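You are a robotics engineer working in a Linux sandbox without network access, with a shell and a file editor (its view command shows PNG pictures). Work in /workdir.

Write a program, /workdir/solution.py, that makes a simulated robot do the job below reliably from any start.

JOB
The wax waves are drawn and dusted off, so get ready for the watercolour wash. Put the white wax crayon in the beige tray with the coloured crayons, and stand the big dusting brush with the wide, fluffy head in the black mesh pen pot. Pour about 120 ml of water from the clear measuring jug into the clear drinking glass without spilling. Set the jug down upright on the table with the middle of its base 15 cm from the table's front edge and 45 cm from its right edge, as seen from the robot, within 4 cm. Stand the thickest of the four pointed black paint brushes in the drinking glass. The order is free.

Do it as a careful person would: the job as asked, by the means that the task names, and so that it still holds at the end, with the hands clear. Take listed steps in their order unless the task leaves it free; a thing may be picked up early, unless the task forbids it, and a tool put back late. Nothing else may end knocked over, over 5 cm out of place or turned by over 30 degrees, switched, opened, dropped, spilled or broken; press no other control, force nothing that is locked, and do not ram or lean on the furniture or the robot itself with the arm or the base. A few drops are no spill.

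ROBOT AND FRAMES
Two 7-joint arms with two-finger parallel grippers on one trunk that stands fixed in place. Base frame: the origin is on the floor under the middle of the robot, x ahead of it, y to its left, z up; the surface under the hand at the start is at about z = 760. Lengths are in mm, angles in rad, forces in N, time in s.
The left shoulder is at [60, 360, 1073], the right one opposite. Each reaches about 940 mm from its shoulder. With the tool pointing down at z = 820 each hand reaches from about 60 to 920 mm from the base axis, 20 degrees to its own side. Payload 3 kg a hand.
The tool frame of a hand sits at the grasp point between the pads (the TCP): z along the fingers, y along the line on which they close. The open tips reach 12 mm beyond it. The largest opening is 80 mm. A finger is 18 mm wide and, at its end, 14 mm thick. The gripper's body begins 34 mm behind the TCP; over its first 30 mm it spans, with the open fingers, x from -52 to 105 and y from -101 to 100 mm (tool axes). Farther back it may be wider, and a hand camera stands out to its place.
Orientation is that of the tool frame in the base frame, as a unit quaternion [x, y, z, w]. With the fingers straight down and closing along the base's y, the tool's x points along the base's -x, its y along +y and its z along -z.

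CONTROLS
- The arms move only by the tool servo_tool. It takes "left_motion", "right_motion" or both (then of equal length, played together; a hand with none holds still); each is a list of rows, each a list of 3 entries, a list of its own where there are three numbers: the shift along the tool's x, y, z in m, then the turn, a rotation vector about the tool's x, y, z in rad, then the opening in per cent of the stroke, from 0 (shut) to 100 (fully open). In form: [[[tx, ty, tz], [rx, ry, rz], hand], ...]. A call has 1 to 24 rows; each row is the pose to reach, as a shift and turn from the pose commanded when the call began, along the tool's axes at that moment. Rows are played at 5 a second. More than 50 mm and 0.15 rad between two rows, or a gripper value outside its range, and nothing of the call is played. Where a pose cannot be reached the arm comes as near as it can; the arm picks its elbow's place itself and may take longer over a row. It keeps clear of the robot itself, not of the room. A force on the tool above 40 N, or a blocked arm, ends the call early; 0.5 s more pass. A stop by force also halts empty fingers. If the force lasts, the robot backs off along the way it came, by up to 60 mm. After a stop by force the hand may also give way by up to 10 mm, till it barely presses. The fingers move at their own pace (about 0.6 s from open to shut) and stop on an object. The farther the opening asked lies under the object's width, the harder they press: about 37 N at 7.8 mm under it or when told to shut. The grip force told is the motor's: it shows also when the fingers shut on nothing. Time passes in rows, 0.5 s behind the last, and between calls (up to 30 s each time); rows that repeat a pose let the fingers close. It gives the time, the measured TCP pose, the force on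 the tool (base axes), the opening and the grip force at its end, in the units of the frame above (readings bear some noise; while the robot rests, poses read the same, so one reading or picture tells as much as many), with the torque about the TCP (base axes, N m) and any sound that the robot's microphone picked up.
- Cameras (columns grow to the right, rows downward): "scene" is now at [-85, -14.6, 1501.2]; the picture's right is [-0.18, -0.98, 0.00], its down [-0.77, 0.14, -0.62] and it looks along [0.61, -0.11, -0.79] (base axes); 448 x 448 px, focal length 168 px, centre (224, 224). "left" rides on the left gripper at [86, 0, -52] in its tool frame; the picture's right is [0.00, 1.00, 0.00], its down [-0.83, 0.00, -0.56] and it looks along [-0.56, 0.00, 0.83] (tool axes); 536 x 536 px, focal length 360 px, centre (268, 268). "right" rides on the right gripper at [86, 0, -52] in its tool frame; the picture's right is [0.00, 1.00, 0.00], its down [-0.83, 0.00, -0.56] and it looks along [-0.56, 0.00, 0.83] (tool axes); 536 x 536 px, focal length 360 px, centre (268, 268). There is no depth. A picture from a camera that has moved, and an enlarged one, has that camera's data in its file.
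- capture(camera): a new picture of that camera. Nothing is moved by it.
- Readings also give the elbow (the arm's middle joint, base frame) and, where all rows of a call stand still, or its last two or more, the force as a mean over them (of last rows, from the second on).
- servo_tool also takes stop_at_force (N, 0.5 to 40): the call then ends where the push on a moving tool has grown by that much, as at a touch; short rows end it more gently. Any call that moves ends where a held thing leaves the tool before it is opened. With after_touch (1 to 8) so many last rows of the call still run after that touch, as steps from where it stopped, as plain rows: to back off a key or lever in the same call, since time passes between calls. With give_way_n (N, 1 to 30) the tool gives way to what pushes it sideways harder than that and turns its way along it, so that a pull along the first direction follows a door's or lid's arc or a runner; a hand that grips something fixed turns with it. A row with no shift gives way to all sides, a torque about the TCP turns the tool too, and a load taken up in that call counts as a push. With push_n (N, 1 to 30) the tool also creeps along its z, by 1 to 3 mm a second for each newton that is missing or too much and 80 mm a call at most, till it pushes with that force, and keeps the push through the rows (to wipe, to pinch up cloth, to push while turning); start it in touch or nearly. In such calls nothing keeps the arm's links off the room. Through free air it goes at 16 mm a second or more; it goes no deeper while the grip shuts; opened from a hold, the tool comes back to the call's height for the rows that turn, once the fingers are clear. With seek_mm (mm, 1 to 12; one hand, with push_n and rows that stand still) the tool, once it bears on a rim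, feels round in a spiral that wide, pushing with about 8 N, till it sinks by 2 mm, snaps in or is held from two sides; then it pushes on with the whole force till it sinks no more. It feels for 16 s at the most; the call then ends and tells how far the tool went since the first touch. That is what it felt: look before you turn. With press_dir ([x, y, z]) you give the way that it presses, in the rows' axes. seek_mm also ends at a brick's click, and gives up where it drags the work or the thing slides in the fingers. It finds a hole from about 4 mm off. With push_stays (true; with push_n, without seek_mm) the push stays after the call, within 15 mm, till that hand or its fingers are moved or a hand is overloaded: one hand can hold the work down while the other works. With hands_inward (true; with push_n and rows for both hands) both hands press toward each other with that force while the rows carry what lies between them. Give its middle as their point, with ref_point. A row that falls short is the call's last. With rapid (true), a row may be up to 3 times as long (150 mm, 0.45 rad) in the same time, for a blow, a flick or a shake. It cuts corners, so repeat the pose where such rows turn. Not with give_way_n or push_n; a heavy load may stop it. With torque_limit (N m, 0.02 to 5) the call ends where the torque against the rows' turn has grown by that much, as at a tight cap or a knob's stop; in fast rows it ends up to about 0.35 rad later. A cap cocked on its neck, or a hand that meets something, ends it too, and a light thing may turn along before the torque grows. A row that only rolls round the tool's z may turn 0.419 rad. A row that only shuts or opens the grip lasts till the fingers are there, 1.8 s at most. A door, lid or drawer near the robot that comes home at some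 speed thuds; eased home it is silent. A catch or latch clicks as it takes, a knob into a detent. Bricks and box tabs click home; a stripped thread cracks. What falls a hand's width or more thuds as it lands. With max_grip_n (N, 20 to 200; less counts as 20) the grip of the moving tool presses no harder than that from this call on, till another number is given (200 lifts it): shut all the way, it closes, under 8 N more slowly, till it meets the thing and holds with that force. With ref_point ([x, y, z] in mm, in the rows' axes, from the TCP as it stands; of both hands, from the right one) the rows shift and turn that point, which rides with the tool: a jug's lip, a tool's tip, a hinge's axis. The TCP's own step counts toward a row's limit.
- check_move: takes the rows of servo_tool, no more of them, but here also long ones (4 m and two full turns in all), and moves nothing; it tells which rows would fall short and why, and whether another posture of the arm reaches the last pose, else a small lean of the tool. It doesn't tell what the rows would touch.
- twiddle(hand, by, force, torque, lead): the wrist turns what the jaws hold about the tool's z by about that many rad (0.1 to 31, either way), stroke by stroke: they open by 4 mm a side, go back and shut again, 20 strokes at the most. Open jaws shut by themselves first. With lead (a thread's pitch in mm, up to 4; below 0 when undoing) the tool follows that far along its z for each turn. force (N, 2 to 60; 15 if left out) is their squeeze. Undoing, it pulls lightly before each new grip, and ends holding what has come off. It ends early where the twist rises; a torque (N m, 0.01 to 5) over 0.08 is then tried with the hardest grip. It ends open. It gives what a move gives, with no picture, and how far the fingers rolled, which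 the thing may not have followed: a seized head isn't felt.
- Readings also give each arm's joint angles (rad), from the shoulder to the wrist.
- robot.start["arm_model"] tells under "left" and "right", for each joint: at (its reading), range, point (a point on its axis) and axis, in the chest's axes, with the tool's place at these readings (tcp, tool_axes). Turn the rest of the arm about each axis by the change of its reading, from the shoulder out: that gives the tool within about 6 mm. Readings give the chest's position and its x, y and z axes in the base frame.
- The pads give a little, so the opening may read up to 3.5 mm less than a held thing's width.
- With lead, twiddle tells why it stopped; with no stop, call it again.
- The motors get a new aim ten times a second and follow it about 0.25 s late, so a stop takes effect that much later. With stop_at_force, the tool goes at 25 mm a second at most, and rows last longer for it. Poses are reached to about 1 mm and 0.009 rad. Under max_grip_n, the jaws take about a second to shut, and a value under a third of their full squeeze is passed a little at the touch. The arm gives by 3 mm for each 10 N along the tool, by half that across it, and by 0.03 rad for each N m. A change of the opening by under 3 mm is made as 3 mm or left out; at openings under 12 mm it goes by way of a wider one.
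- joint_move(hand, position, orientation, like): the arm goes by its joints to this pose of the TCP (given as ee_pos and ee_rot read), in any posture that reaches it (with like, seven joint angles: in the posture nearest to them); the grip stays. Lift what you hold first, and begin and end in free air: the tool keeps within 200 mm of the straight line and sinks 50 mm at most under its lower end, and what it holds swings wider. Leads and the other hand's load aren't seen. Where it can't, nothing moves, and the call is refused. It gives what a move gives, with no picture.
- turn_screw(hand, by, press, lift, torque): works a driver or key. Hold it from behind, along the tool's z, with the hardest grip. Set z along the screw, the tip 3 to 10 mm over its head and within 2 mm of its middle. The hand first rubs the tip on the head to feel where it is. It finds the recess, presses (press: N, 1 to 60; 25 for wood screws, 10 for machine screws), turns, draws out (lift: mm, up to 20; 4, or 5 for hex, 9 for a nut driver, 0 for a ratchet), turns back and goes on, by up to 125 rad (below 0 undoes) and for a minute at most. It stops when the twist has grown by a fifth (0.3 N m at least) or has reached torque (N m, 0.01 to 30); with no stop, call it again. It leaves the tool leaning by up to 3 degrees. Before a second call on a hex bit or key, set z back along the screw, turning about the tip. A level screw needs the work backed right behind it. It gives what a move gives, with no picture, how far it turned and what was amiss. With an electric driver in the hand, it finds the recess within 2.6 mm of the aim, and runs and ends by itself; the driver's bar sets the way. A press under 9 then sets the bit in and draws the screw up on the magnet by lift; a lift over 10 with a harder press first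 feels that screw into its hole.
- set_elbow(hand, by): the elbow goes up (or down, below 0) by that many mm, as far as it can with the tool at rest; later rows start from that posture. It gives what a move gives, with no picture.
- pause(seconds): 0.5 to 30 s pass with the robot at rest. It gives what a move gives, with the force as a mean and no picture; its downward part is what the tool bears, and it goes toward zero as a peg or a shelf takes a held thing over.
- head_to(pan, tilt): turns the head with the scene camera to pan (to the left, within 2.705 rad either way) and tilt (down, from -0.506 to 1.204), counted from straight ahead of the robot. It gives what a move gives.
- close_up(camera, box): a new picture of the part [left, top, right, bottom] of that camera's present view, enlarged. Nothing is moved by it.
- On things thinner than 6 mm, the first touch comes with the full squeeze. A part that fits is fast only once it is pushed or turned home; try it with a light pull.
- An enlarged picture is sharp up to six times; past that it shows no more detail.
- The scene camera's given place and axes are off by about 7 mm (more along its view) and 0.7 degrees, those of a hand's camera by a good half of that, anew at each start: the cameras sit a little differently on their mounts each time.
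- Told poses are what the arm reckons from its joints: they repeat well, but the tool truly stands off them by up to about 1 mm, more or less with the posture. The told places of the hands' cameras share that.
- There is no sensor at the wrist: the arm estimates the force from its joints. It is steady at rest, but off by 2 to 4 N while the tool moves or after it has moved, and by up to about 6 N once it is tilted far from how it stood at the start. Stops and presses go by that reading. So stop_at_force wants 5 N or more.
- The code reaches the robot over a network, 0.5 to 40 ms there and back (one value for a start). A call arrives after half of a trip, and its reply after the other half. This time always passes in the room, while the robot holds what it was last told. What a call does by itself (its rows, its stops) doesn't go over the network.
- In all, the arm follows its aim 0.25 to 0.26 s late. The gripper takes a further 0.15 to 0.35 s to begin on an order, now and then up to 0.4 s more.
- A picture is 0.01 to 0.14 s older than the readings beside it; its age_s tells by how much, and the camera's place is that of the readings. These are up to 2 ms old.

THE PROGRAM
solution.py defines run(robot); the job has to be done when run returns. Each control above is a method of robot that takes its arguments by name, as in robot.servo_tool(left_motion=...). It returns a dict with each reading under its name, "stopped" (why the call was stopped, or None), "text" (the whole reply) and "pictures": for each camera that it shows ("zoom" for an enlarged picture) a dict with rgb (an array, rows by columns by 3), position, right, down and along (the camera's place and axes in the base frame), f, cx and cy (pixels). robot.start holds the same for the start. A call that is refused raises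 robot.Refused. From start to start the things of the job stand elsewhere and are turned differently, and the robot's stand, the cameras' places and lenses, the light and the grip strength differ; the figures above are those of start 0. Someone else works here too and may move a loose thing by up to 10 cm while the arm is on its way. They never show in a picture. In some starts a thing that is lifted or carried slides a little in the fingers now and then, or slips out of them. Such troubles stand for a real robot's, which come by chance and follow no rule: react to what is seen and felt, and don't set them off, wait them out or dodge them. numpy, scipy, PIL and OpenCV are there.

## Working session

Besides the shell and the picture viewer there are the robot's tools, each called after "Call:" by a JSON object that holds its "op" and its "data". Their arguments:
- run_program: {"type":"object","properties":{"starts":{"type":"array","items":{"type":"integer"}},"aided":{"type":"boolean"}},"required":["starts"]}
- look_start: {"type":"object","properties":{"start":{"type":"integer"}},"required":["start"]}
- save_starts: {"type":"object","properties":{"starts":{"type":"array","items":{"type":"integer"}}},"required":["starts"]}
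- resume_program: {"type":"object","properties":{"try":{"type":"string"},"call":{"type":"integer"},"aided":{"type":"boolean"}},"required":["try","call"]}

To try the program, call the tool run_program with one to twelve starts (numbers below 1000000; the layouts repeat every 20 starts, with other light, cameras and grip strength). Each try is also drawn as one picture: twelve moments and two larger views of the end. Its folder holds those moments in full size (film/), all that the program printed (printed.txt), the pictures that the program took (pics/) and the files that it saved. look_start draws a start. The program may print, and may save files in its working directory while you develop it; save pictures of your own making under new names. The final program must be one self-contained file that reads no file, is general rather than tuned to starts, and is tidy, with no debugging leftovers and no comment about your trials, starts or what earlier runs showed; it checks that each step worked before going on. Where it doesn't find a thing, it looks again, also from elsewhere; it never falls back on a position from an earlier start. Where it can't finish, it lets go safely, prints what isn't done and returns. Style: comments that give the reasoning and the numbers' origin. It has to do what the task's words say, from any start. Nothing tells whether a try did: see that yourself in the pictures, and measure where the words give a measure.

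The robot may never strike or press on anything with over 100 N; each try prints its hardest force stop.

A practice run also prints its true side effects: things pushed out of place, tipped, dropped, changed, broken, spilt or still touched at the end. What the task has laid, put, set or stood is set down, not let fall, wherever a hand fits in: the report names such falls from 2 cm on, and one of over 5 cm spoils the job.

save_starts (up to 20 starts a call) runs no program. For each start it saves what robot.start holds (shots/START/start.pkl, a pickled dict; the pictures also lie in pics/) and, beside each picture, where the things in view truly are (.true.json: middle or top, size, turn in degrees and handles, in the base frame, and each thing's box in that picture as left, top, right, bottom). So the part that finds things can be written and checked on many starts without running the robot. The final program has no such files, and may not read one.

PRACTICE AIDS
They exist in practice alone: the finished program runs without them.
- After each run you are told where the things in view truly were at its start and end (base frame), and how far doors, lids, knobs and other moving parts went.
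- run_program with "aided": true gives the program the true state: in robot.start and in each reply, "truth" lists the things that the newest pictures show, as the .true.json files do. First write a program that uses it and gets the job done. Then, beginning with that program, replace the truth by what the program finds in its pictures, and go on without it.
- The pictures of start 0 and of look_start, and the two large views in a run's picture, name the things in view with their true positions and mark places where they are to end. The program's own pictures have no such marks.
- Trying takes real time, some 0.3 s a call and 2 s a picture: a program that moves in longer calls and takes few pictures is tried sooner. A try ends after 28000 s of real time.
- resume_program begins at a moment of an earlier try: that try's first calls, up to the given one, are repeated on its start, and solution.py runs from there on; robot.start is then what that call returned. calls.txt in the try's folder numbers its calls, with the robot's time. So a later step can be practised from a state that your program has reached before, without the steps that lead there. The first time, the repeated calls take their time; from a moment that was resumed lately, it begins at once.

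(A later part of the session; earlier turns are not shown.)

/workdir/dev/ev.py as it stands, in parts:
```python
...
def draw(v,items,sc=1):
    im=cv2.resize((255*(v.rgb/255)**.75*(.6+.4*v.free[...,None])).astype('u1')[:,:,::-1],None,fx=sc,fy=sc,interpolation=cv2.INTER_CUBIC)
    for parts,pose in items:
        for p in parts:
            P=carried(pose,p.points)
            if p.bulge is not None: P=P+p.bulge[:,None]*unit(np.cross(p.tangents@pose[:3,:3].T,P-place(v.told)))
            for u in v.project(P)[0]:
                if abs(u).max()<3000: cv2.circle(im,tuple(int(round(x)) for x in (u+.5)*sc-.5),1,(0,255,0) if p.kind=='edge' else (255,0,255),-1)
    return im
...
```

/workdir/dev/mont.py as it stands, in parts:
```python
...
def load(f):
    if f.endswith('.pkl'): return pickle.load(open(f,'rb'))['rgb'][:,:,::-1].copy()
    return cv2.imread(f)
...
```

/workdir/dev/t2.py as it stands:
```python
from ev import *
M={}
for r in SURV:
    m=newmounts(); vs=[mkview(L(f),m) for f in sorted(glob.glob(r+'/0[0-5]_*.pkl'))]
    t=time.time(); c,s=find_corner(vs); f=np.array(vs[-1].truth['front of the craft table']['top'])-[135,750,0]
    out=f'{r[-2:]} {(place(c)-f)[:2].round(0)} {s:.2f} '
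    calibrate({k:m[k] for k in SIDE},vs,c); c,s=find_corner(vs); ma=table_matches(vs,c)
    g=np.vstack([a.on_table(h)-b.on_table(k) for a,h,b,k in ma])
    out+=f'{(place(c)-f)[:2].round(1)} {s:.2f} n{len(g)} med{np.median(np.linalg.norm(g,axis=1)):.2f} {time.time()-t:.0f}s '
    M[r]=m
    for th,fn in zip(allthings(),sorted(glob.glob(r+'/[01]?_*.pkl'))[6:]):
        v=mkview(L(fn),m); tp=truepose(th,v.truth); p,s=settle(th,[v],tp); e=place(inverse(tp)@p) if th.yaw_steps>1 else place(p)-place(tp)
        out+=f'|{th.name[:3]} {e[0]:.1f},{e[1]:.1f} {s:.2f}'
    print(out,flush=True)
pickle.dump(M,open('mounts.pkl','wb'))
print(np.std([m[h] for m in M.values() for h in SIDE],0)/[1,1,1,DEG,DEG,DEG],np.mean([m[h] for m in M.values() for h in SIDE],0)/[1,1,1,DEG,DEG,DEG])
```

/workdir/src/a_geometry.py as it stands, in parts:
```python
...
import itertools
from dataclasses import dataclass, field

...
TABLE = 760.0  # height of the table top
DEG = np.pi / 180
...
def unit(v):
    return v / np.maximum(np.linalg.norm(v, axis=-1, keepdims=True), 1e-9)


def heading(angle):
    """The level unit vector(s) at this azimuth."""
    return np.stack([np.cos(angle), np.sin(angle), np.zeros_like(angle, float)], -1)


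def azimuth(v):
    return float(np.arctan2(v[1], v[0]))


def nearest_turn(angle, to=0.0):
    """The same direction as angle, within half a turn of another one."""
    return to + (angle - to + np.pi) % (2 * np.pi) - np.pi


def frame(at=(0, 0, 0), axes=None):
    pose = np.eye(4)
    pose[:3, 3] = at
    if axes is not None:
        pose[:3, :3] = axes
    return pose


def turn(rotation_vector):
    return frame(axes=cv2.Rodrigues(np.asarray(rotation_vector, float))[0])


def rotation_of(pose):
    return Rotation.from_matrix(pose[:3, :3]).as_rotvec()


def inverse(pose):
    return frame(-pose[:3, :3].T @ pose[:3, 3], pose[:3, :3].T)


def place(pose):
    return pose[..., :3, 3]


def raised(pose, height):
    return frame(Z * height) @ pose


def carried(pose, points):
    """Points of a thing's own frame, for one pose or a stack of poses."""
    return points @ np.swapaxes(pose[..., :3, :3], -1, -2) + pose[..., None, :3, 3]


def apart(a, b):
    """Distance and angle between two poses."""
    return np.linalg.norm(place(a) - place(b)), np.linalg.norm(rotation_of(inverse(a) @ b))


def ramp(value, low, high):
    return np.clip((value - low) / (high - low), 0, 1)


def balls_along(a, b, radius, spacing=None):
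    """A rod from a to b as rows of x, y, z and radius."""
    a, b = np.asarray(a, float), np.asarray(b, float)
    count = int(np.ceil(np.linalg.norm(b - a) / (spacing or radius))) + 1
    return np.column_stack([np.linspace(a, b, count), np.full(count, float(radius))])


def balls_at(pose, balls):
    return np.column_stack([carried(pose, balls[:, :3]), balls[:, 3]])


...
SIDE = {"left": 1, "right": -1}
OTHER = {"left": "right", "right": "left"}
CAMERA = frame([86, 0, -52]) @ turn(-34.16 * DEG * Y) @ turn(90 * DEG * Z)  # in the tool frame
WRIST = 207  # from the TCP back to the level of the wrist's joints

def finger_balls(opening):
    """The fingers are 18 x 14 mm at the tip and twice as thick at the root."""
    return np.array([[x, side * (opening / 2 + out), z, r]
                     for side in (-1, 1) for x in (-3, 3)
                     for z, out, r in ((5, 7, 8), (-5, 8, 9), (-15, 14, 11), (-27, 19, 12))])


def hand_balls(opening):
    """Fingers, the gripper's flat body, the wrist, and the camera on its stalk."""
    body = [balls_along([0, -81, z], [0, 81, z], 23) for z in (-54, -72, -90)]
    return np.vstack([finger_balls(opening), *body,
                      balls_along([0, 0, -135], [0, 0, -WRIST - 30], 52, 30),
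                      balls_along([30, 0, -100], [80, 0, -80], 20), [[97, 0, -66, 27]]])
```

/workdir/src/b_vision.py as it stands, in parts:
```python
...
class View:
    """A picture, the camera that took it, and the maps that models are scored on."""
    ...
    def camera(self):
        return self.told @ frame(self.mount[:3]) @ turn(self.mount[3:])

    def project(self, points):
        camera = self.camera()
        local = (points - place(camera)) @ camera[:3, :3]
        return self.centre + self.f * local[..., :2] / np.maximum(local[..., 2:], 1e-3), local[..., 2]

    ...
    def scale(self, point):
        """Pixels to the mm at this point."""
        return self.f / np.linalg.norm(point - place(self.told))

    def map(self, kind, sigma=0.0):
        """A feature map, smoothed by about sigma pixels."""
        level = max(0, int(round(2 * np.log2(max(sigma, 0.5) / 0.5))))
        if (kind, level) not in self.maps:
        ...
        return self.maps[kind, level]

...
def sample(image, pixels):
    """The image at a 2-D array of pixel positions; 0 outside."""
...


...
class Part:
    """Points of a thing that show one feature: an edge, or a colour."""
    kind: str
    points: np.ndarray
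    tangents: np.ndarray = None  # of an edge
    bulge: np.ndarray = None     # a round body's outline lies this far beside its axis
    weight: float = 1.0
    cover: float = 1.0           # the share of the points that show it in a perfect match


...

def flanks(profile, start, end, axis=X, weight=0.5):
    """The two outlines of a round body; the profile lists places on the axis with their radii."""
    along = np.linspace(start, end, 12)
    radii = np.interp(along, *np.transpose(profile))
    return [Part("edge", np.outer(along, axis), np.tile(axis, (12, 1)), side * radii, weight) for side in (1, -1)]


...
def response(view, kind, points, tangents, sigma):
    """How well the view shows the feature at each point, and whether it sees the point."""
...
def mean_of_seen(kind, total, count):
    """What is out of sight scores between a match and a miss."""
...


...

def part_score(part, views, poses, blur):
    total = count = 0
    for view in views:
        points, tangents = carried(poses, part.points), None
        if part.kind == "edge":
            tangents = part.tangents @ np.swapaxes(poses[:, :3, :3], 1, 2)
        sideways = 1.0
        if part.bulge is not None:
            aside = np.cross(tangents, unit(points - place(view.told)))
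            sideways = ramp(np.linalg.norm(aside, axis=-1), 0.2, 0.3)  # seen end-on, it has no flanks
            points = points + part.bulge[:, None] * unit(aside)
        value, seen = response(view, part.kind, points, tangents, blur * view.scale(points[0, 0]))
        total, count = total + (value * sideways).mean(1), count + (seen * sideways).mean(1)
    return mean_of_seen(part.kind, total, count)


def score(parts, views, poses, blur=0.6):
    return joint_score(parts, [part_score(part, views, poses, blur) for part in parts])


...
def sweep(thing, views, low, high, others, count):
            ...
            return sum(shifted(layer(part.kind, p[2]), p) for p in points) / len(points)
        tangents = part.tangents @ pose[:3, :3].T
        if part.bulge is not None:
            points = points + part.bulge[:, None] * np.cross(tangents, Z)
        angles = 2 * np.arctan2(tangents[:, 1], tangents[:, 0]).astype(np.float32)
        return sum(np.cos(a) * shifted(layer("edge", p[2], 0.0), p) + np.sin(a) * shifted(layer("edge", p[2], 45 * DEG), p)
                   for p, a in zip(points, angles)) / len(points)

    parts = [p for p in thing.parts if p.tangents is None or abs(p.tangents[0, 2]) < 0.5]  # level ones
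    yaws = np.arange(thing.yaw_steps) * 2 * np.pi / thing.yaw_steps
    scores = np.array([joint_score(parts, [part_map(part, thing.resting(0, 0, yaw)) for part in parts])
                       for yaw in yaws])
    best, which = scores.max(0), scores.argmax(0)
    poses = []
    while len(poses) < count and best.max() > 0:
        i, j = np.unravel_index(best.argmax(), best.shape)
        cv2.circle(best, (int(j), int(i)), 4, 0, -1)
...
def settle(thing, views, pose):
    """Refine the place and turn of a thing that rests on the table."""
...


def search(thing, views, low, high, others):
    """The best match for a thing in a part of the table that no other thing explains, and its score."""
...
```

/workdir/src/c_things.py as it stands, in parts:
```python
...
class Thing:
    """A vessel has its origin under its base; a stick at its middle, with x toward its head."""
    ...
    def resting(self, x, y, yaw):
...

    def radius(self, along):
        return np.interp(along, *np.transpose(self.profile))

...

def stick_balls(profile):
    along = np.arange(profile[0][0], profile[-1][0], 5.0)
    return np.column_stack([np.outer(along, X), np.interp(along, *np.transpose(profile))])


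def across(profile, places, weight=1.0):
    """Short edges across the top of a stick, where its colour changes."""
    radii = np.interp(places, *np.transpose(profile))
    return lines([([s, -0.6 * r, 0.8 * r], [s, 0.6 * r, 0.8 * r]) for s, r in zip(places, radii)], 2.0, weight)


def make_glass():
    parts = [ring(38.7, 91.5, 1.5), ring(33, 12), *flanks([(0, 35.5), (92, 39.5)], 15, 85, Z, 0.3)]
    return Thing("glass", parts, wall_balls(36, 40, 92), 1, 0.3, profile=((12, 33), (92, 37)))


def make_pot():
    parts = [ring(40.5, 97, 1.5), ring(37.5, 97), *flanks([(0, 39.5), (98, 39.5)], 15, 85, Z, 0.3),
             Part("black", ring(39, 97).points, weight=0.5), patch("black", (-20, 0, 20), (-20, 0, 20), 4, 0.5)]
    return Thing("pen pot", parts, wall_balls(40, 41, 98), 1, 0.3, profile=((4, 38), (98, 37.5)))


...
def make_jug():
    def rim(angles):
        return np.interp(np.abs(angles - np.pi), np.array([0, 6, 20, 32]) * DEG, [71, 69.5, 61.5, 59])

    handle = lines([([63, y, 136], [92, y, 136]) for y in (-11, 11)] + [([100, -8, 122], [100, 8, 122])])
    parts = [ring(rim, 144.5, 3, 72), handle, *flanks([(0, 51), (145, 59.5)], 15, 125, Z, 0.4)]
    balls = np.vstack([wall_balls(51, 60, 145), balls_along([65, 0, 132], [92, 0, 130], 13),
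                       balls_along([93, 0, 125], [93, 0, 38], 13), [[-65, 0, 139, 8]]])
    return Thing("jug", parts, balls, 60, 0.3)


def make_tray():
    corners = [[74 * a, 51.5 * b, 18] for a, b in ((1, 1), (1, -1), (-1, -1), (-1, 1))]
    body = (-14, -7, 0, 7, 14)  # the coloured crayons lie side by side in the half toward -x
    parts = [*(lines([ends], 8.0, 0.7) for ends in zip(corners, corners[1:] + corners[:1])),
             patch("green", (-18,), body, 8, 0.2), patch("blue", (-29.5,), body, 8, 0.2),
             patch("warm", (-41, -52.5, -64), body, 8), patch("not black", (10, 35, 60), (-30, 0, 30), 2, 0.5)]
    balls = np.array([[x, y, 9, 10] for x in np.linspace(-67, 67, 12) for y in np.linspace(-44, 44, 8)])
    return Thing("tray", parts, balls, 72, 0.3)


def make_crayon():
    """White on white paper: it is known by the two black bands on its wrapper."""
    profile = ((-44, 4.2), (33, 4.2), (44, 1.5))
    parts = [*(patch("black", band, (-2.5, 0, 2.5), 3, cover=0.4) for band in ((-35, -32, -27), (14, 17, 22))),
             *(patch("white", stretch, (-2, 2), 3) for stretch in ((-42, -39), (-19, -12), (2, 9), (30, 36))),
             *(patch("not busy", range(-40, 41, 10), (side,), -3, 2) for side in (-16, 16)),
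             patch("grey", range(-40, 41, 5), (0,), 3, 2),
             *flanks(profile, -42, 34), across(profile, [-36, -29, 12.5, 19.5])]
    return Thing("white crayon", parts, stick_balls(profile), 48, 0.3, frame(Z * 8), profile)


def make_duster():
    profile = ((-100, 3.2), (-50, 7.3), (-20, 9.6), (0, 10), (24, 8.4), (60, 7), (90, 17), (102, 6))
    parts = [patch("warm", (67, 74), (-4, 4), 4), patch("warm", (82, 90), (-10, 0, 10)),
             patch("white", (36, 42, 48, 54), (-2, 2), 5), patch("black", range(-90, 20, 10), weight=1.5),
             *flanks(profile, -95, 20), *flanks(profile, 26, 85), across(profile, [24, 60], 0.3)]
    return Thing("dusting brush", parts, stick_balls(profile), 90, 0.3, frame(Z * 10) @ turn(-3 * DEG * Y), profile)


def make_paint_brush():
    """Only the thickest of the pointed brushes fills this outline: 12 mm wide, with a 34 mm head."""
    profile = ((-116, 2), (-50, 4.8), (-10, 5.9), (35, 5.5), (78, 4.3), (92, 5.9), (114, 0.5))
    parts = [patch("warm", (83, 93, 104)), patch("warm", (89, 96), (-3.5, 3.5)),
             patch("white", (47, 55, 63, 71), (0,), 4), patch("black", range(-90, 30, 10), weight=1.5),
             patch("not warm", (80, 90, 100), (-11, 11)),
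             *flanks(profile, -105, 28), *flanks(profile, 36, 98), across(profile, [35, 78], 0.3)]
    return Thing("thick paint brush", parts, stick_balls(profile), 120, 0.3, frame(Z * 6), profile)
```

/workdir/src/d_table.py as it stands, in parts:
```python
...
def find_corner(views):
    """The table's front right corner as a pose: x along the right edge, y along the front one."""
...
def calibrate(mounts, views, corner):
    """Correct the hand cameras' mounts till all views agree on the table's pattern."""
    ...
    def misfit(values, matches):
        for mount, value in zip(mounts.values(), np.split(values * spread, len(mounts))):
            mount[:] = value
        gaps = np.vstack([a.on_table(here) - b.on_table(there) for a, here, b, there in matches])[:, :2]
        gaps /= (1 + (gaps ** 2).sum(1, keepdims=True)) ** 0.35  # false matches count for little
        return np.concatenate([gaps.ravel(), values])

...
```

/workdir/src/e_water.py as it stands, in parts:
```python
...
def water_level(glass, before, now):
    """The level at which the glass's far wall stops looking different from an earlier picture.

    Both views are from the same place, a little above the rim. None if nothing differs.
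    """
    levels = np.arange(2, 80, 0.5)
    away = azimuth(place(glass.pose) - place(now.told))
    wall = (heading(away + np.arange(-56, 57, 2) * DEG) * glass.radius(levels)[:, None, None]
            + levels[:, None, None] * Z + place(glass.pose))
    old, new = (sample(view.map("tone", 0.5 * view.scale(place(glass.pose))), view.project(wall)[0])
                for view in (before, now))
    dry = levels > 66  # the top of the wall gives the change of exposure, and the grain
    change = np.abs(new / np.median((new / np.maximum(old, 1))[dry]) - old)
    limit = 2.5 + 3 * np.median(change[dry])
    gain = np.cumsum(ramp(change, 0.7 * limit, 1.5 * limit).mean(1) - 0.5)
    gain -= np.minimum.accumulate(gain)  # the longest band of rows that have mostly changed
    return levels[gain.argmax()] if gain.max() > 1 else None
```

View /tmp/m.png

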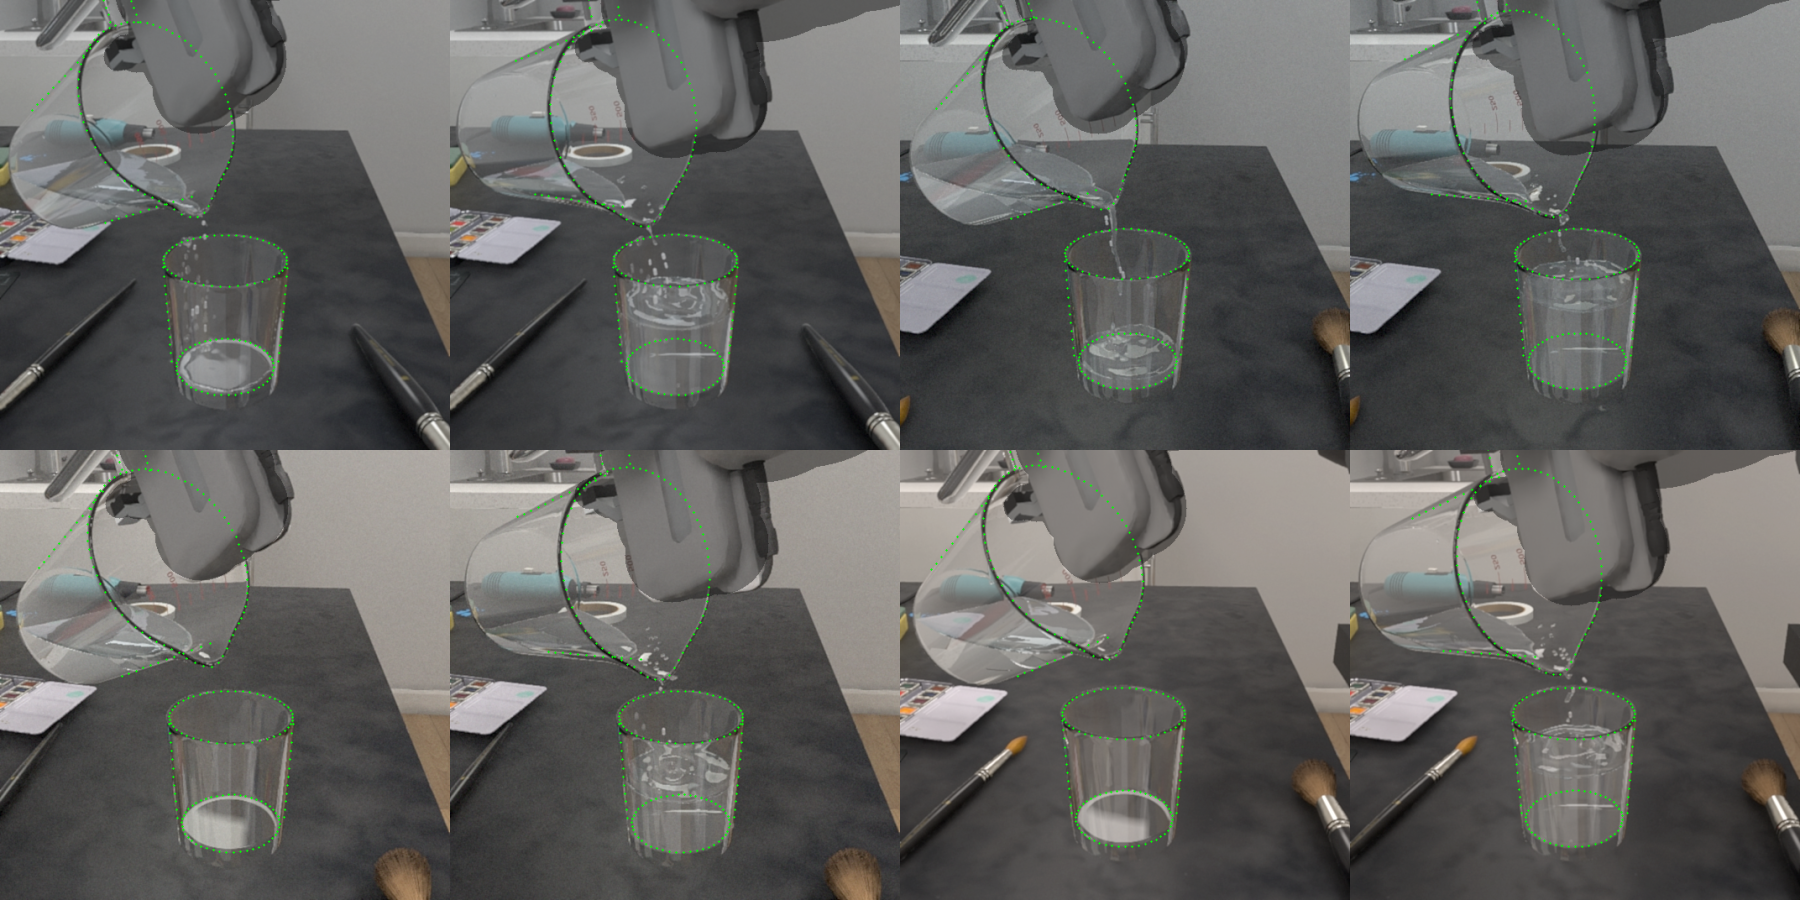

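```bash
cd /workdir/src; python - <<'E'
s=open('b_vision.py').read()
s=s.replace('''    bulge: np.ndarray = None     # a round body's outline lies this far beside its axis
''','''    spin: int = None             # of a round body: its axis, about which the points turn to the camera
''')
s=s.replace('''def flanks(profile, start, end, axis=X, weight=0.5):''','''def flanks(profile, start, end, axis=X, weight=0.5):''')
s=s.replace('''    return [Part("edge", np.outer(along, axis), np.tile(axis, (12, 1)), side * radii, weight) for side in (1, -1)]''',
'''    return [Part("edge", np.outer(along, axis) + np.outer(radii, side * Y), np.tile(axis, (12, 1)),
                 int(axis.argmax()), weight) for side in (1, -1)]''')
a=s.index('def part_score('); b=s.index('def score(')
s=s[:a]+'''def facing(poses, axis, view):
    """The poses, spun about their x (0) or z (2) till y lies across the view; and how far it is side-on."""
    spun, along = poses.copy(), poses[:, :3, axis]
    aside = np.cross(unit(place(view.told) - place(poses)), along)
    spun[:, :3, 1] = unit(aside)
    spun[:, :3, 2 - axis] = np.cross(along, unit(aside))
    return spun, ramp(np.linalg.norm(aside, axis=-1), 0.2, 0.3)


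def part_score(part, views, poses, blur):
    total = count = 0
    for view in views:
        spun, side_on = (poses, 1.0) if part.spin is None else facing(poses, part.spin, view)
        points = carried(spun, part.points)
        tangents = None if part.tangents is None else part.tangents @ np.swapaxes(spun[:, :3, :3], 1, 2)
        value, seen = response(view, part.kind, points, tangents, blur * view.scale(points[0, 0]))
        total, count = total + value.mean(1) * side_on, count + seen.mean(1) * side_on
    return mean_of_seen(part.kind, total, count)


'''+s[b:]
s=s.replace('''        if part.bulge is not None:
            points = points + part.bulge[:, None] * np.cross(tangents, Z)
''','')
s=s.replace('''    parts = [p for p in thing.parts if p.tangents is None or abs(p.tangents[0, 2]) < 0.5]  # level ones''','''    parts = [part for part in thing.parts if part.spin != 2]  # upright flanks lie in no level plane''')
open('b_vision.py','w').write(s)
s=open('c_things.py').read()
a=s.index('def stick_balls('); b=s.index('def across(')
s=s[:a]+'''def stick(name, profile, parts, yaw_steps, least_score, rest):
    along = np.arange(profile[0][0], profile[-1][0], 5.0)
    balls = np.column_stack([np.outer(along, X), np.interp(along, *np.transpose(profile))])
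    return Thing(name, [replace(part, spin=0) for part in parts], balls, yaw_steps, least_score, rest, profile)


'''+s[b:]
s=s.replace('Thing("white crayon", parts, stick_balls(profile), 48, 0.3, frame(Z * 8), profile)','stick("white crayon", profile, parts, 48, 0.85, frame(Z * 7))')
s=s.replace('Thing("dusting brush", parts, stick_balls(profile), 90, 0.3, frame(Z * 10) @ turn(-3 * DEG * Y), profile)','stick("dusting brush", profile, parts, 90, 0.76, frame(Z * 10) @ turn(-3 * DEG * Y))')
s=s.replace('Thing("thick paint brush", parts, stick_balls(profile), 120, 0.3, frame(Z * 6), profile)','stick("thick paint brush", profile, parts, 120, 0.78, frame(Z * 6))')
s=s.replace("92), 1, 0.3,","92), 1, 0.45,").replace("98), 1, 0.3,","98), 1, 0.6,").replace("balls, 60, 0.3)","balls, 60, 0.45)").replace("balls, 72, 0.3)","balls, 72, 0.68)")
s=s.replace('''    def radius(self, along):''','''    def height(self):
        """Of its top over the table, as it stands now."""
        return (balls_at(self.pose, self.balls) @ [0, 0, 1, 1]).max() - TABLE

    def radius(self, along):''')
open('c_things.py','w').write(s)
s=open('a_geometry.py').read()
s=s.replace("import dataclass, field","import dataclass, field, replace")
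s=s.replace('''    return np.column_stack([carried(pose, balls[:, :3]), balls[:, 3]])''','''    centres = carried(pose, balls[:, :3])
    return np.concatenate([centres, np.broadcast_to(balls[:, 3:], (*centres.shape[:-1], 1))], -1)


def gap(balls, obstacles):
    """The least free distance between a set of balls, or each of a stack of sets, and the obstacles."""
    distance, index = cKDTree(obstacles[:, :3]).query(balls[..., :3], k=3)
    return ((distance - obstacles[index, 3]).min(-1) - balls[..., 3]).min(-1)


def lowest(balls):
    """The height of their underside over the table."""
    return (balls[..., 2] - balls[..., 3]).min(-1) - TABLE''')
a=s.index('def hand_balls(')
s=s[:a]+'''# The gripper's flat body, the wrist, and the camera on its stalk.
PALM_BALLS = np.vstack([*(balls_along([0, -81, z], [0, 81, z], 23) for z in (-54, -72, -90)),
                        balls_along([0, 0, -140], [0, 0, -WRIST - 30], 52, 30),
                        balls_along([30, 0, -100], [80, 0, -80], 20), [[97, 0, -66, 27]]])


def hand_balls(opening):
    return np.vstack([finger_balls(opening), PALM_BALLS])


def swing_and_yaw(pose):
    """Split a tool pose's turn into a yaw with the fingers straight down, and a swing from there."""
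    axis = np.cross(-Z, pose[:3, 2])
    swing = unit(axis) * np.arctan2(np.linalg.norm(axis), -pose[2, 2])
    return swing, azimuth((turn(-swing) @ pose)[:3, 0])


def looking_at(target, distance, bearing, elevation):
    """The tool pose that puts the hand's camera at this bearing and elevation from a point."""
    outward = heading(bearing) * np.cos(elevation) + Z * np.sin(elevation)
    right = heading(bearing - np.pi / 2)
    return frame(target + outward * distance,
                 np.column_stack([right, np.cross(right, outward), -outward])) @ inverse(CAMERA)
'''
s=s.replace('''WRIST = 207''','''DOWN = turn(np.pi * X)  # the fingers straight down, the tool's x along x
WRIST = 207''')
open('a_geometry.py','w').write(s)
s=open('e_water.py').read()
a=s.index('    levels = np.arange(2, 80')
s=s[:a]+'''    levels = np.arange(2, 85, 0.5)
    away = azimuth(place(glass.pose) - place(now.told))
    axis = place(glass.pose) + levels[:, None, None] * Z
    wall = axis + heading(away + np.arange(-56, 57, 2) * DEG) * glass.radius(levels)[:, None, None]
    beside = axis + np.outer([-60, -55, -50, 50, 55, 60], heading(away + np.pi / 2))
    (old, new), (old_beside, new_beside) = (
        [sample(view.map("tone", 0.5 * view.scale(axis[0])), view.project(points)[0]) for view in (before, now)]
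        for points in (wall, beside))
    exposure = np.median(new_beside / np.maximum(old_beside, 1))
    limit = 2.5 + 3 * np.median(np.abs(new_beside / exposure - old_beside))  # above the grain
    changed = ramp(np.abs(new / exposure - old), 0.7 * limit, 1.5 * limit)
    band = np.cumsum(changed.mean(1) - 0.5)
    band -= np.minimum.accumulate(band)  # peaks at the top of the longest band of changed rows
    return levels[band.argmax()] if band.max() > 1.5 else None
'''
open('e_water.py','w').write(s)
s=open('../dev/ev.py').read()
s=s.replace('''            P=carried(pose,p.points)
            if p.bulge is not None: P=P+p.bulge[:,None]*unit(np.cross(p.tangents@pose[:3,:3].T,P-place(v.told)))
''','''            P=carried(pose if p.spin is None else facing(pose[None],p.spin,v)[0][0],p.points)
''')
open('../dev/ev.py','w').write(s)
E
cat > f_arm.py <<'E'


# ------------------------------------------------------------------ the arms

class Trouble(Exception):
    """A step did not go as planned."""


class Kinematics:
    """An arm's model, to rank many poses at once; check_move then has the last word."""

    def __init__(self, model, chest, side):
        self.side = side
        self.at, self.limits = np.array(model["at"]), np.array(model["range"])
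        self.limits[3, 0], self.limits[5, 0] = 0.5, 0.1  # short of a stretched elbow or wrist
        self.points = carried(chest, np.array(model["point"]))
        self.axes = unit(np.array(model["axis"])) @ chest[:3, :3].T
        self.tool = chest @ frame(model["tcp"], np.transpose(model["tool_axes"]))

    def forward(self, joints):
        """Tool poses, and the point and axis of every joint, for rows of joint angles."""
        pose, points, axes = np.tile(np.eye(4), (len(joints), 1, 1)), [], []
        for point, axis, angles in zip(self.points, self.axes, (joints - self.at).T):
            points.append(pose[:, :3, :3] @ point + place(pose))
            axes.append(pose[:, :3, :3] @ axis)
            link = np.tile(np.eye(4), (len(joints), 1, 1))
            link[:, :3, :3] = Rotation.from_rotvec(np.outer(angles, axis)).as_matrix()
            link[:, :3, 3] = point - link[:, :3, :3] @ point
            pose = pose @ link
        return pose @ self.tool, np.stack(points, 1), np.stack(axes, 1)

    def bearing(self, pose):
        """Of the wrist from the shoulder."""
        return azimuth(place(pose) - WRIST * pose[:3, 2] - self.points[0])

    def solve(self, poses):
        """Joint angles with the elbow straight up, and how far they stay from their limits."""
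        joints = np.array([[-self.side * self.bearing(pose), 0.2, 0, 1.8, 0, 1.2,
                            self.side * (swing_and_yaw(pose)[1] - self.bearing(pose) - np.pi)] for pose in poses])
        lever = 200.0  # mm that weigh as much as a radian
        for _ in range(18):
            tools, points, axes = self.forward(joints)
            twist = Rotation.from_matrix(poses[:, :3, :3] @ np.swapaxes(tools[:, :3, :3], 1, 2)).as_rotvec()
            error = np.hstack([(place(poses) - place(tools)) / lever, twist])
            slopes = np.concatenate([np.cross(axes, place(tools)[:, None] - points) / lever, axes], -1)
            slopes[:, 2] = 0  # the third joint would swing the elbow aside
            step = np.linalg.solve(slopes @ np.swapaxes(slopes, 1, 2) + 0.003 * np.eye(7),
                                   slopes @ error[..., None])[..., 0]
            joints += step / np.maximum(1, np.abs(step).max(1, keepdims=True) / 0.35)
        joints[:, 6] = nearest_turn(joints[:, 6], self.limits[6].mean())
        margin = np.minimum(joints - self.limits[:, 0], self.limits[:, 1] - joints).min(1)
        return joints, np.where(np.abs(error).max(1) < 0.01, margin, -1.0)

    def forearm_balls(self, joints):
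        points = self.forward(joints)[1]
        centres = np.linspace(points[:, 3], points[:, 5], 8, axis=1)
        return np.concatenate([centres, np.full((len(joints), 8, 1), 75.0)], -1)

    def upper_balls(self, joints):
        """The arm's pedestal and its upper arm."""
        points = self.forward(joints[None])[1][0]
        return np.vstack([balls_along(points[0] - 330 * Z, points[0], 85, 50), balls_along(points[0], points[3], 80, 50)])


def eased(count):
    """Shares of a way, one a row, with a gentle start and end; no step is over 1 / count."""
    steps = np.concatenate([[0.4], np.ones(int(np.ceil(count))), [0.4]]) if count > 1 else np.ones(1)
    return np.cumsum(steps) / steps.sum()


def straight(start, goal, step, spin=0.1):
    """Rows from one pose to another, at most step mm and spin rad apart."""
    distance, angle = apart(start, goal)
    twist = rotation_of(inverse(start) @ goal)
    return [frame((place(goal) - place(start)) * share) @ start @ turn(twist * share)
            for share in eased(max(distance / step, angle / spin))]


class Hand:
    """One arm with its gripper and camera."""

    def __init__(self, robot, name, readings):
        self.robot, self.name, self.readings = robot, name, readings
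        chest = frame(readings["chest position"], np.transpose(readings["chest axes"]))
        self.arm = Kinematics(robot.start["arm_model"][name], chest, SIDE[name])
        self.other = None
        self.mount = np.zeros(6)
        self.asked_opening = self.opening()
        self.load = None  # the thing that it holds
        self.held = None  # that thing's pose in the tool frame

    def pose(self):
        return frame(self.readings[self.name + "_ee_pos"],
                     Rotation.from_quat(self.readings[self.name + "_ee_rot"]).as_matrix())

    def joints(self):
        return np.array(self.readings[self.name + "_joint angles"])

    def opening(self):
        return self.readings[self.name + "_opening"]

    def shape(self):
        """The hand and its load, in the tool frame."""
        balls = hand_balls(self.opening())
        return balls if self.load is None else np.vstack([balls, balls_at(self.held, self.load.balls)])

    def body(self):
        """The whole arm as it stands."""
        return np.vstack([balls_at(self.pose(), hand_balls(self.opening())),
                          self.arm.forearm_balls(self.joints()[None])[0], self.arm.upper_balls(self.joints())])

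    def look(self, point=None, reach=None):
        """A picture; given a point, one enlarged to so many mm around it."""
        if point is None:
            picture = self.robot.capture(camera=self.name)["pictures"][self.name]
        else:
            lens = self.robot.start["pictures"][self.name]
            local = carried(inverse(self.pose() @ CAMERA), point[None])[0]
            half = int(min(lens["cx"], lens["f"] * reach / local[2]))
            u, v = map(int, np.clip(lens["cx"] + lens["f"] * local[:2] / local[2], half, 2 * lens["cx"] - half))
            picture = self.robot.close_up(camera=self.name,
                                          box=[u - half, v - half, u + half, v + half])["pictures"]["zoom"]
        return View(picture, self.mount,
                    np.vstack([balls_at(self.pose(), finger_balls(self.opening())), self.other.body()]))

    def rows(self, poses):
        steps = [inverse(self.pose()) @ pose for pose in poses]
        percent = float(np.clip(self.asked_opening / 0.8, 0, 100))
        return {self.name + "_motion": [[(place(step) / 1000).tolist(), rotation_of(step).tolist(), percent]
                                        for step in steps]}

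    def can_follow(self, poses, then=()):
        """Ask the robot whether the arm can go this way, and on through a few more poses."""
        picks = np.unique(np.linspace(0, len(poses) - 1, 24 - len(then)).round().astype(int))
        reply = self.robot.check_move(**self.rows([poses[k] for k in picks] + list(then)))
        return not any("would fall short" in key for key in reply)

    def follow(self, poses, **options):
        """Play the rows. Returns whether they ran to their end, which only a touch that was asked for prevents."""
        for first in range(0, len(poses), 24):
            rows = poses[first:first + 24]
            self.readings.update(self.robot.servo_tool(**self.rows(rows), **options))
            if self.load is not None and self.opening() < 2.5:
                thing, self.load = self.load, None
                fell_from = self.pose() @ self.held
                thing.pose = thing.resting(*place(fell_from)[:2], azimuth(fell_from[:3, 0]))
                raise Trouble(f"the {thing.name} slipped out of the fingers")
            if self.readings["stopped"]:
                if "stop_at_force" in options:
                    return False
                raise Trouble(f"the {self.name} arm was stopped: {self.readings['stopped']}")
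            distance, angle = apart(self.pose(), rows[-1])
            if distance > 8 or angle > 0.06:  # far more than a load bends the arm
                raise Trouble(f"the {self.name} arm fell short")
        return True

    def move(self, goal, step=30.0):
        self.follow(straight(self.pose(), goal, step))

    def feel_toward(self, goal, step=5.0):
        """Go slowly till the goal or a touch, and return how far off the goal still is.

        The force reading wanders, so a stop is taken for a touch only when it comes again at the same place.
        """
        left = np.inf
        while not self.follow(straight(self.pose(), goal, step), stop_at_force=6.0):
            before, left = left, apart(self.pose(), goal)[0]
            if before - left < 2.0 or left < 1.0:
                return left
        return 0.0

    def set_opening(self, opening):
        if abs(opening - self.asked_opening) > 1:
            self.asked_opening = opening
            self.follow([self.pose()] * 5)  # the fingers need up to a second
E
cat > g_bench.py <<'E'


# ------------------------------------------------------------------ moving and looking about

TRAVEL_HEIGHT = 115.0  # hands and loads cross the table above the glass and the pot, wherever they are
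HOVER = 80.0           # the height of the last look before a hand goes down

# Places of the hand cameras that cover the table's reachable part, each turned another
# way so that the errors of their mounts show: hand, camera position, bearing, elevation.
SURVEY = [("left", (470, 330, 1220), 180, 90), ("right", (470, -130, 1220), 180, 90),
          ("right", (450, -350, 1220), 140, 90), ("right", (435, -355, 1150), 100, 56),
          ("left", (490, 80, 1220), 215, 90), ("left", (470, 315, 1150), 90, 56),
          ("left", (560, 130, 1130), 180, 62)]


class Bench:
    """The robot, what it knows of the table, and the ways to move over it and look at it."""

    def __init__(self, robot):
        self.robot = robot
        readings = dict(robot.start)
        self.left, self.right = Hand(robot, "left", readings), Hand(robot, "right", readings)
        self.left.other, self.right.other = self.right, self.left
        # In the order of the search: what is hardest to mistake claims its place first.
        self.things = [make_tray(), make_pot(), make_jug(), make_glass(),
                       make_duster(), make_paint_brush(), make_crayon()]
        self.tray, self.pot, self.jug, self.glass, self.duster, self.brush, self.crayon = self.things
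        self.corner = None
        self.overview = []

    def known(self, but=()):
        """The things that have been seen and are not in a hand."""
        return [thing for thing in self.things
                if thing.pose is not None and thing not in (*but, self.left.load, self.right.load)]

    def obstacles(self, but=()):
        head_post = balls_along([-110, 0, TABLE], [-110, 0, 1500], 90)
        return np.vstack([head_post] + [balls_at(thing.pose, thing.balls) for thing in self.known(but)])

    # ---- moving

    def reach_cost(self, hand, paths):
        """For paths of a few tool poses each: a cost that grows near the arm's limits, infinite past them."""
        paths = np.asarray(paths)
        joints, margin = hand.arm.solve(paths.reshape(-1, 4, 4))
        limbs = np.concatenate([hand.arm.forearm_balls(joints), balls_at(paths.reshape(-1, 4, 4), PALM_BALLS)], 1)
        room = np.minimum(gap(limbs, hand.other.body()),
                          gap(limbs[:, 6:], balls_along(hand.arm.points[0] - 330 * Z, hand.arm.points[0], 100, 50)))
        margin, room = (values.reshape(len(paths), -1).min(1) for values in (margin, room))
        wraps = np.abs(np.diff(joints[:, 6].reshape(len(paths), -1), axis=1)).max(1, initial=0) > 2.5
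        cost = 4 * ramp(margin, 0.5, 0) ** 2 + 2 * ramp(room, 90, 25)
        return np.where((margin < 0.04) | (room < 25) | wraps, np.inf, cost)

    def room_cost(self, paths, balls, but=(), wanted=25.0):
        """The same for the room between the things on the table and balls that ride on the paths."""
        room = gap(balls_at(np.asarray(paths), balls), self.obstacles(but)).min(1)
        return np.where(room < 3, np.inf, 5 * ramp(room, wanted, 0) ** 2)

    def route(self, hand, goal, height):
        """Rows up to a height, across and down; and the poses of the way across."""
        start, shape, arm = hand.pose(), hand.shape(), hand.arm
        (swing_a, yaw_a), (swing_b, yaw_b) = swing_and_yaw(start), swing_and_yaw(goal)
        last_joint_turn = arm.solve(goal[None])[0][0, 6] - hand.joints()[6]  # it cannot go all round
        yaw_b = nearest_turn(yaw_b, yaw_a + arm.bearing(goal) - arm.bearing(start) + arm.side * last_joint_turn)
        pivot = np.zeros(3) if hand.load is None else place(hand.held)  # a load turns on the spot
        a, b = (place(raised(pose, max(0, height - lowest(balls_at(pose, shape)))) @ frame(pivot))
                for pose in (start, goal))
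        step, spin = (36.0, 0.12) if hand.load is None else (20.0, 0.08)
        count = max(np.linalg.norm(b - a) / step, (np.linalg.norm(swing_b - swing_a) + abs(yaw_b - yaw_a)) / spin)
        over = [frame(a + (b - a) * share) @ turn(swing_a + (swing_b - swing_a) * share)
                @ turn((yaw_a + (yaw_b - yaw_a) * share) * Z) @ DOWN @ frame(-pivot)
                for share in (0, *eased(count))]
        over = [raised(pose, max(0, height - lowest(balls_at(pose, shape)))) for pose in over]
        return straight(start, over[0], step) + over[1:] + straight(over[-1], goal, step), np.array(over)

    def try_go(self, hand, goal, then=()):
        """Travel to a pose if there is a clear way, and the arm can go on from there. Tells whether it did."""
        distance, angle = apart(hand.pose(), goal)
        hop = distance < 40 and angle < 15 * DEG
        for height in [0.0] * bool(hop) + [TRAVEL_HEIGHT + more for more in (0, 55, 110, 190)]:
            rows, over = self.route(hand, goal, height)
            whole_way = balls_at(np.array(rows), hand.shape())
            to_things, to_arm = gap(whole_way, self.obstacles()), gap(whole_way, hand.other.body())
            if (gap(balls_at(over, hand.shape()), self.obstacles()).min() > (20 if height else 5)
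                    and to_things.min() > min(3, to_things[0] - 2) and to_arm.min() > min(20, to_arm[0] - 2)
                    and hand.can_follow(rows, then)):
                hand.follow(rows)
                return True
        return False

    def go_to_best(self, hand, costs, paths):
        """Go to the start of the cheapest path that the arm can follow; its index, or None."""
        for index in np.argsort(costs)[:8]:
            if np.isfinite(costs[index]) and self.try_go(hand, paths[index][0], paths[index][1:]):
                return index
        return None

    def park(self, hand):
        """High up on its own side, with the elbow straight up as the planning takes it to be."""
        home = frame([430, 440 * SIDE[hand.name], 1130]) @ turn(np.pi * Z) @ DOWN
        if apart(hand.pose(), home)[0] > 20 and not self.try_go(hand, home):
            hand.move(raised(hand.pose(), max(0, 270 - lowest(balls_at(hand.pose(), hand.shape())))))
        posture = hand.arm.solve(home[None])[0][0]
        if np.abs(hand.joints() - posture).max() > 0.4:
            hand.readings.update(self.robot.joint_move(
                hand=hand.name, position=place(home).tolist(),
                orientation=Rotation.from_matrix(home[:3, :3]).as_quat().tolist(), like=posture.tolist()))

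    def aim(self, hand, target, distances, elevations, dislike=lambda bearing: 0.0, in_sight=(), keep_from=()):
        """Point a hand's camera at a target, from the first distance and elevation if it can.

        It keeps a free line of sight to the target and the points in_sight, and stays away
        from where the other hand will be at the poses keep_from. Tells whether it got there.
        """
        options = list(itertools.product(distances, np.arange(0, 360, 15) * DEG, np.array(elevations) * DEG))
        poses = np.array([looking_at(target, *option) for option in options])
        other = hand.other
        later = np.array([other.pose(), *keep_from])
        limbs = np.vstack([other.body(), *other.arm.forearm_balls(other.arm.solve(later)[0]), *balls_at(later, PALM_BALLS)])
        balls = balls_at(poses, hand.shape())
        own = np.concatenate([balls, hand.arm.forearm_balls(hand.arm.solve(poses)[0])], 1)
        room = gap(own, np.vstack([limbs, *balls_at(later, other.shape()), self.obstacles()]))
        screens = np.vstack([limbs, self.obstacles([thing for thing in self.known() if thing.height() < 60
                                                    or np.linalg.norm((place(thing.pose) - target)[:2]) < 60])])
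        hidden = 0
        for point in (target, *in_sight):
            sight = np.linspace(place(poses @ CAMERA), point, 24, axis=1)
            hidden = hidden + ramp(gap(np.pad(sight, ((0, 0), (0, 0), (0, 1))), screens), 35, 0)
        costs = (self.reach_cost(hand, poses[:, None]) + 3 * hidden + 3 * ramp(room, 90, 35)
                 + np.where((room < 35) | (lowest(balls) < TRAVEL_HEIGHT), np.inf, 0)
                 + [dislike(bearing) + abs(distance - distances[0]) / 120 + abs(elevation / DEG - elevations[0]) / 15
                    + 0.15 * apart(hand.pose(), pose)[1] for (distance, bearing, elevation), pose in zip(options, poses)])
        hand.set_opening(80)  # open fingers hide least
        return self.go_to_best(hand, costs, poses[:, None]) is not None

    # ---- looking

    def survey(self):
        """Look over the whole table. Each later survey looks from a little elsewhere."""
        offset = np.random.default_rng().uniform(-30, 30, 3) if self.overview else 0
        hands, views = {"left": self.left, "right": self.right}, []
        for name, position, bearing, elevation in SURVEY:
            hands[name].set_opening(80)
            if self.try_go(hands[name], looking_at(np.array(position) + offset, 0, bearing * DEG, elevation * DEG)):
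                views.append(hands[name].look())
        if len(views) < 3:
            raise Trouble("the cameras could not be brought over the table")
        self.overview = views
        if self.corner is None:
            calibrate([self.left.mount, self.right.mount], views, find_corner(views)[0])
            corner, match = find_corner(views)
            self.corner = corner if match > 0.5 else None

    def search_table(self, thing):
        """Take the best match in the last survey as the thing's place; tells whether it is a good one."""
        low = (200, -650) if self.corner is None else place(self.corner)[:2]
        thing.pose, match = search(thing, self.overview, low, (960, 620), self.neighbours(thing))
        return match >= thing.least_score

    def neighbours(self, thing):
        """The things in whose place this one cannot be."""
        homes = {self.crayon: self.tray, self.duster: self.pot, self.brush: self.glass}
        return [other for other in self.known([thing]) if homes.get(other) is not thing and homes.get(thing) is not other]

    def spot(self, thing, views):
        """Find a thing again where it was, or as far away as someone may have moved it."""
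        same, same_match = settle(thing, views, thing.resting(*place(thing.pose)[:2], azimuth(thing.pose[:3, 0])))
        around = place(thing.pose)[:2]
        best, best_match = search(thing, views, around - 130, around + 130, self.neighbours(thing))
        if best_match >= thing.least_score and best_match > 1.03 * same_match:
            thing.pose = best
        elif same_match >= thing.least_score:
            thing.pose = same
        else:
            return False
        return True

    def look_for(self, thing, hand):
        """Look down at a thing's last place, and if that shows nothing, look from the side as well."""
        target, views = place(thing.pose) * [1, 1, 0] + Z * (TABLE + 40), []
        for elevations in ((85, 70, 55, 42), (55, 42)):
            earlier = [azimuth(place(view.told) - target) for view in views]
            if self.aim(hand, target, (320, 380, 460), elevations, lambda bearing: sum(np.cos(bearing - np.array(earlier)))):
                views.append(hand.look(target, 200))
                if self.spot(thing, views[-1:]) or (len(views) > 1 and self.spot(thing, views)):
                    return True
        return False

    def find(self, thing):
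        """Find a thing with empty hands: near its last place, or else anywhere on the table."""
        for _ in range(2):
            hand = self.left if place(thing.pose)[1] > -20 else self.right
            self.park(hand.other)
            if self.look_for(thing, hand):
                return
            self.park(hand)
            self.survey()
            if self.search_table(thing):
                return
        raise Trouble(f"the {thing.name} is nowhere to be seen")

    def bare_share(self, points):
        """How much of these places on the table the last survey shows to be bare."""
        on_table = points * [1, 1, 0] + Z * TABLE
        return float(part_score(Part("bare", on_table), self.overview, np.eye(4)[None], 2.0)[0])
E
python - <<'E'
s=open('/workdir/src/d_table.py').read().replace("mounts.values()","mounts"); open('/workdir/src/d_table.py','w').write(s)
s=open('/workdir/src/a_geometry.py').read().replace('OTHER = {"left": "right", "right": "left"}\n',''); open('/workdir/src/a_geometry.py','w').write(s)
s=open('/workdir/dev/t2.py').read().replace("{k:m[k] for k in SIDE}","[m[k] for k in SIDE]"); open('/workdir/dev/t2.py','w').write(s)
E
```

```text
(no output)
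```

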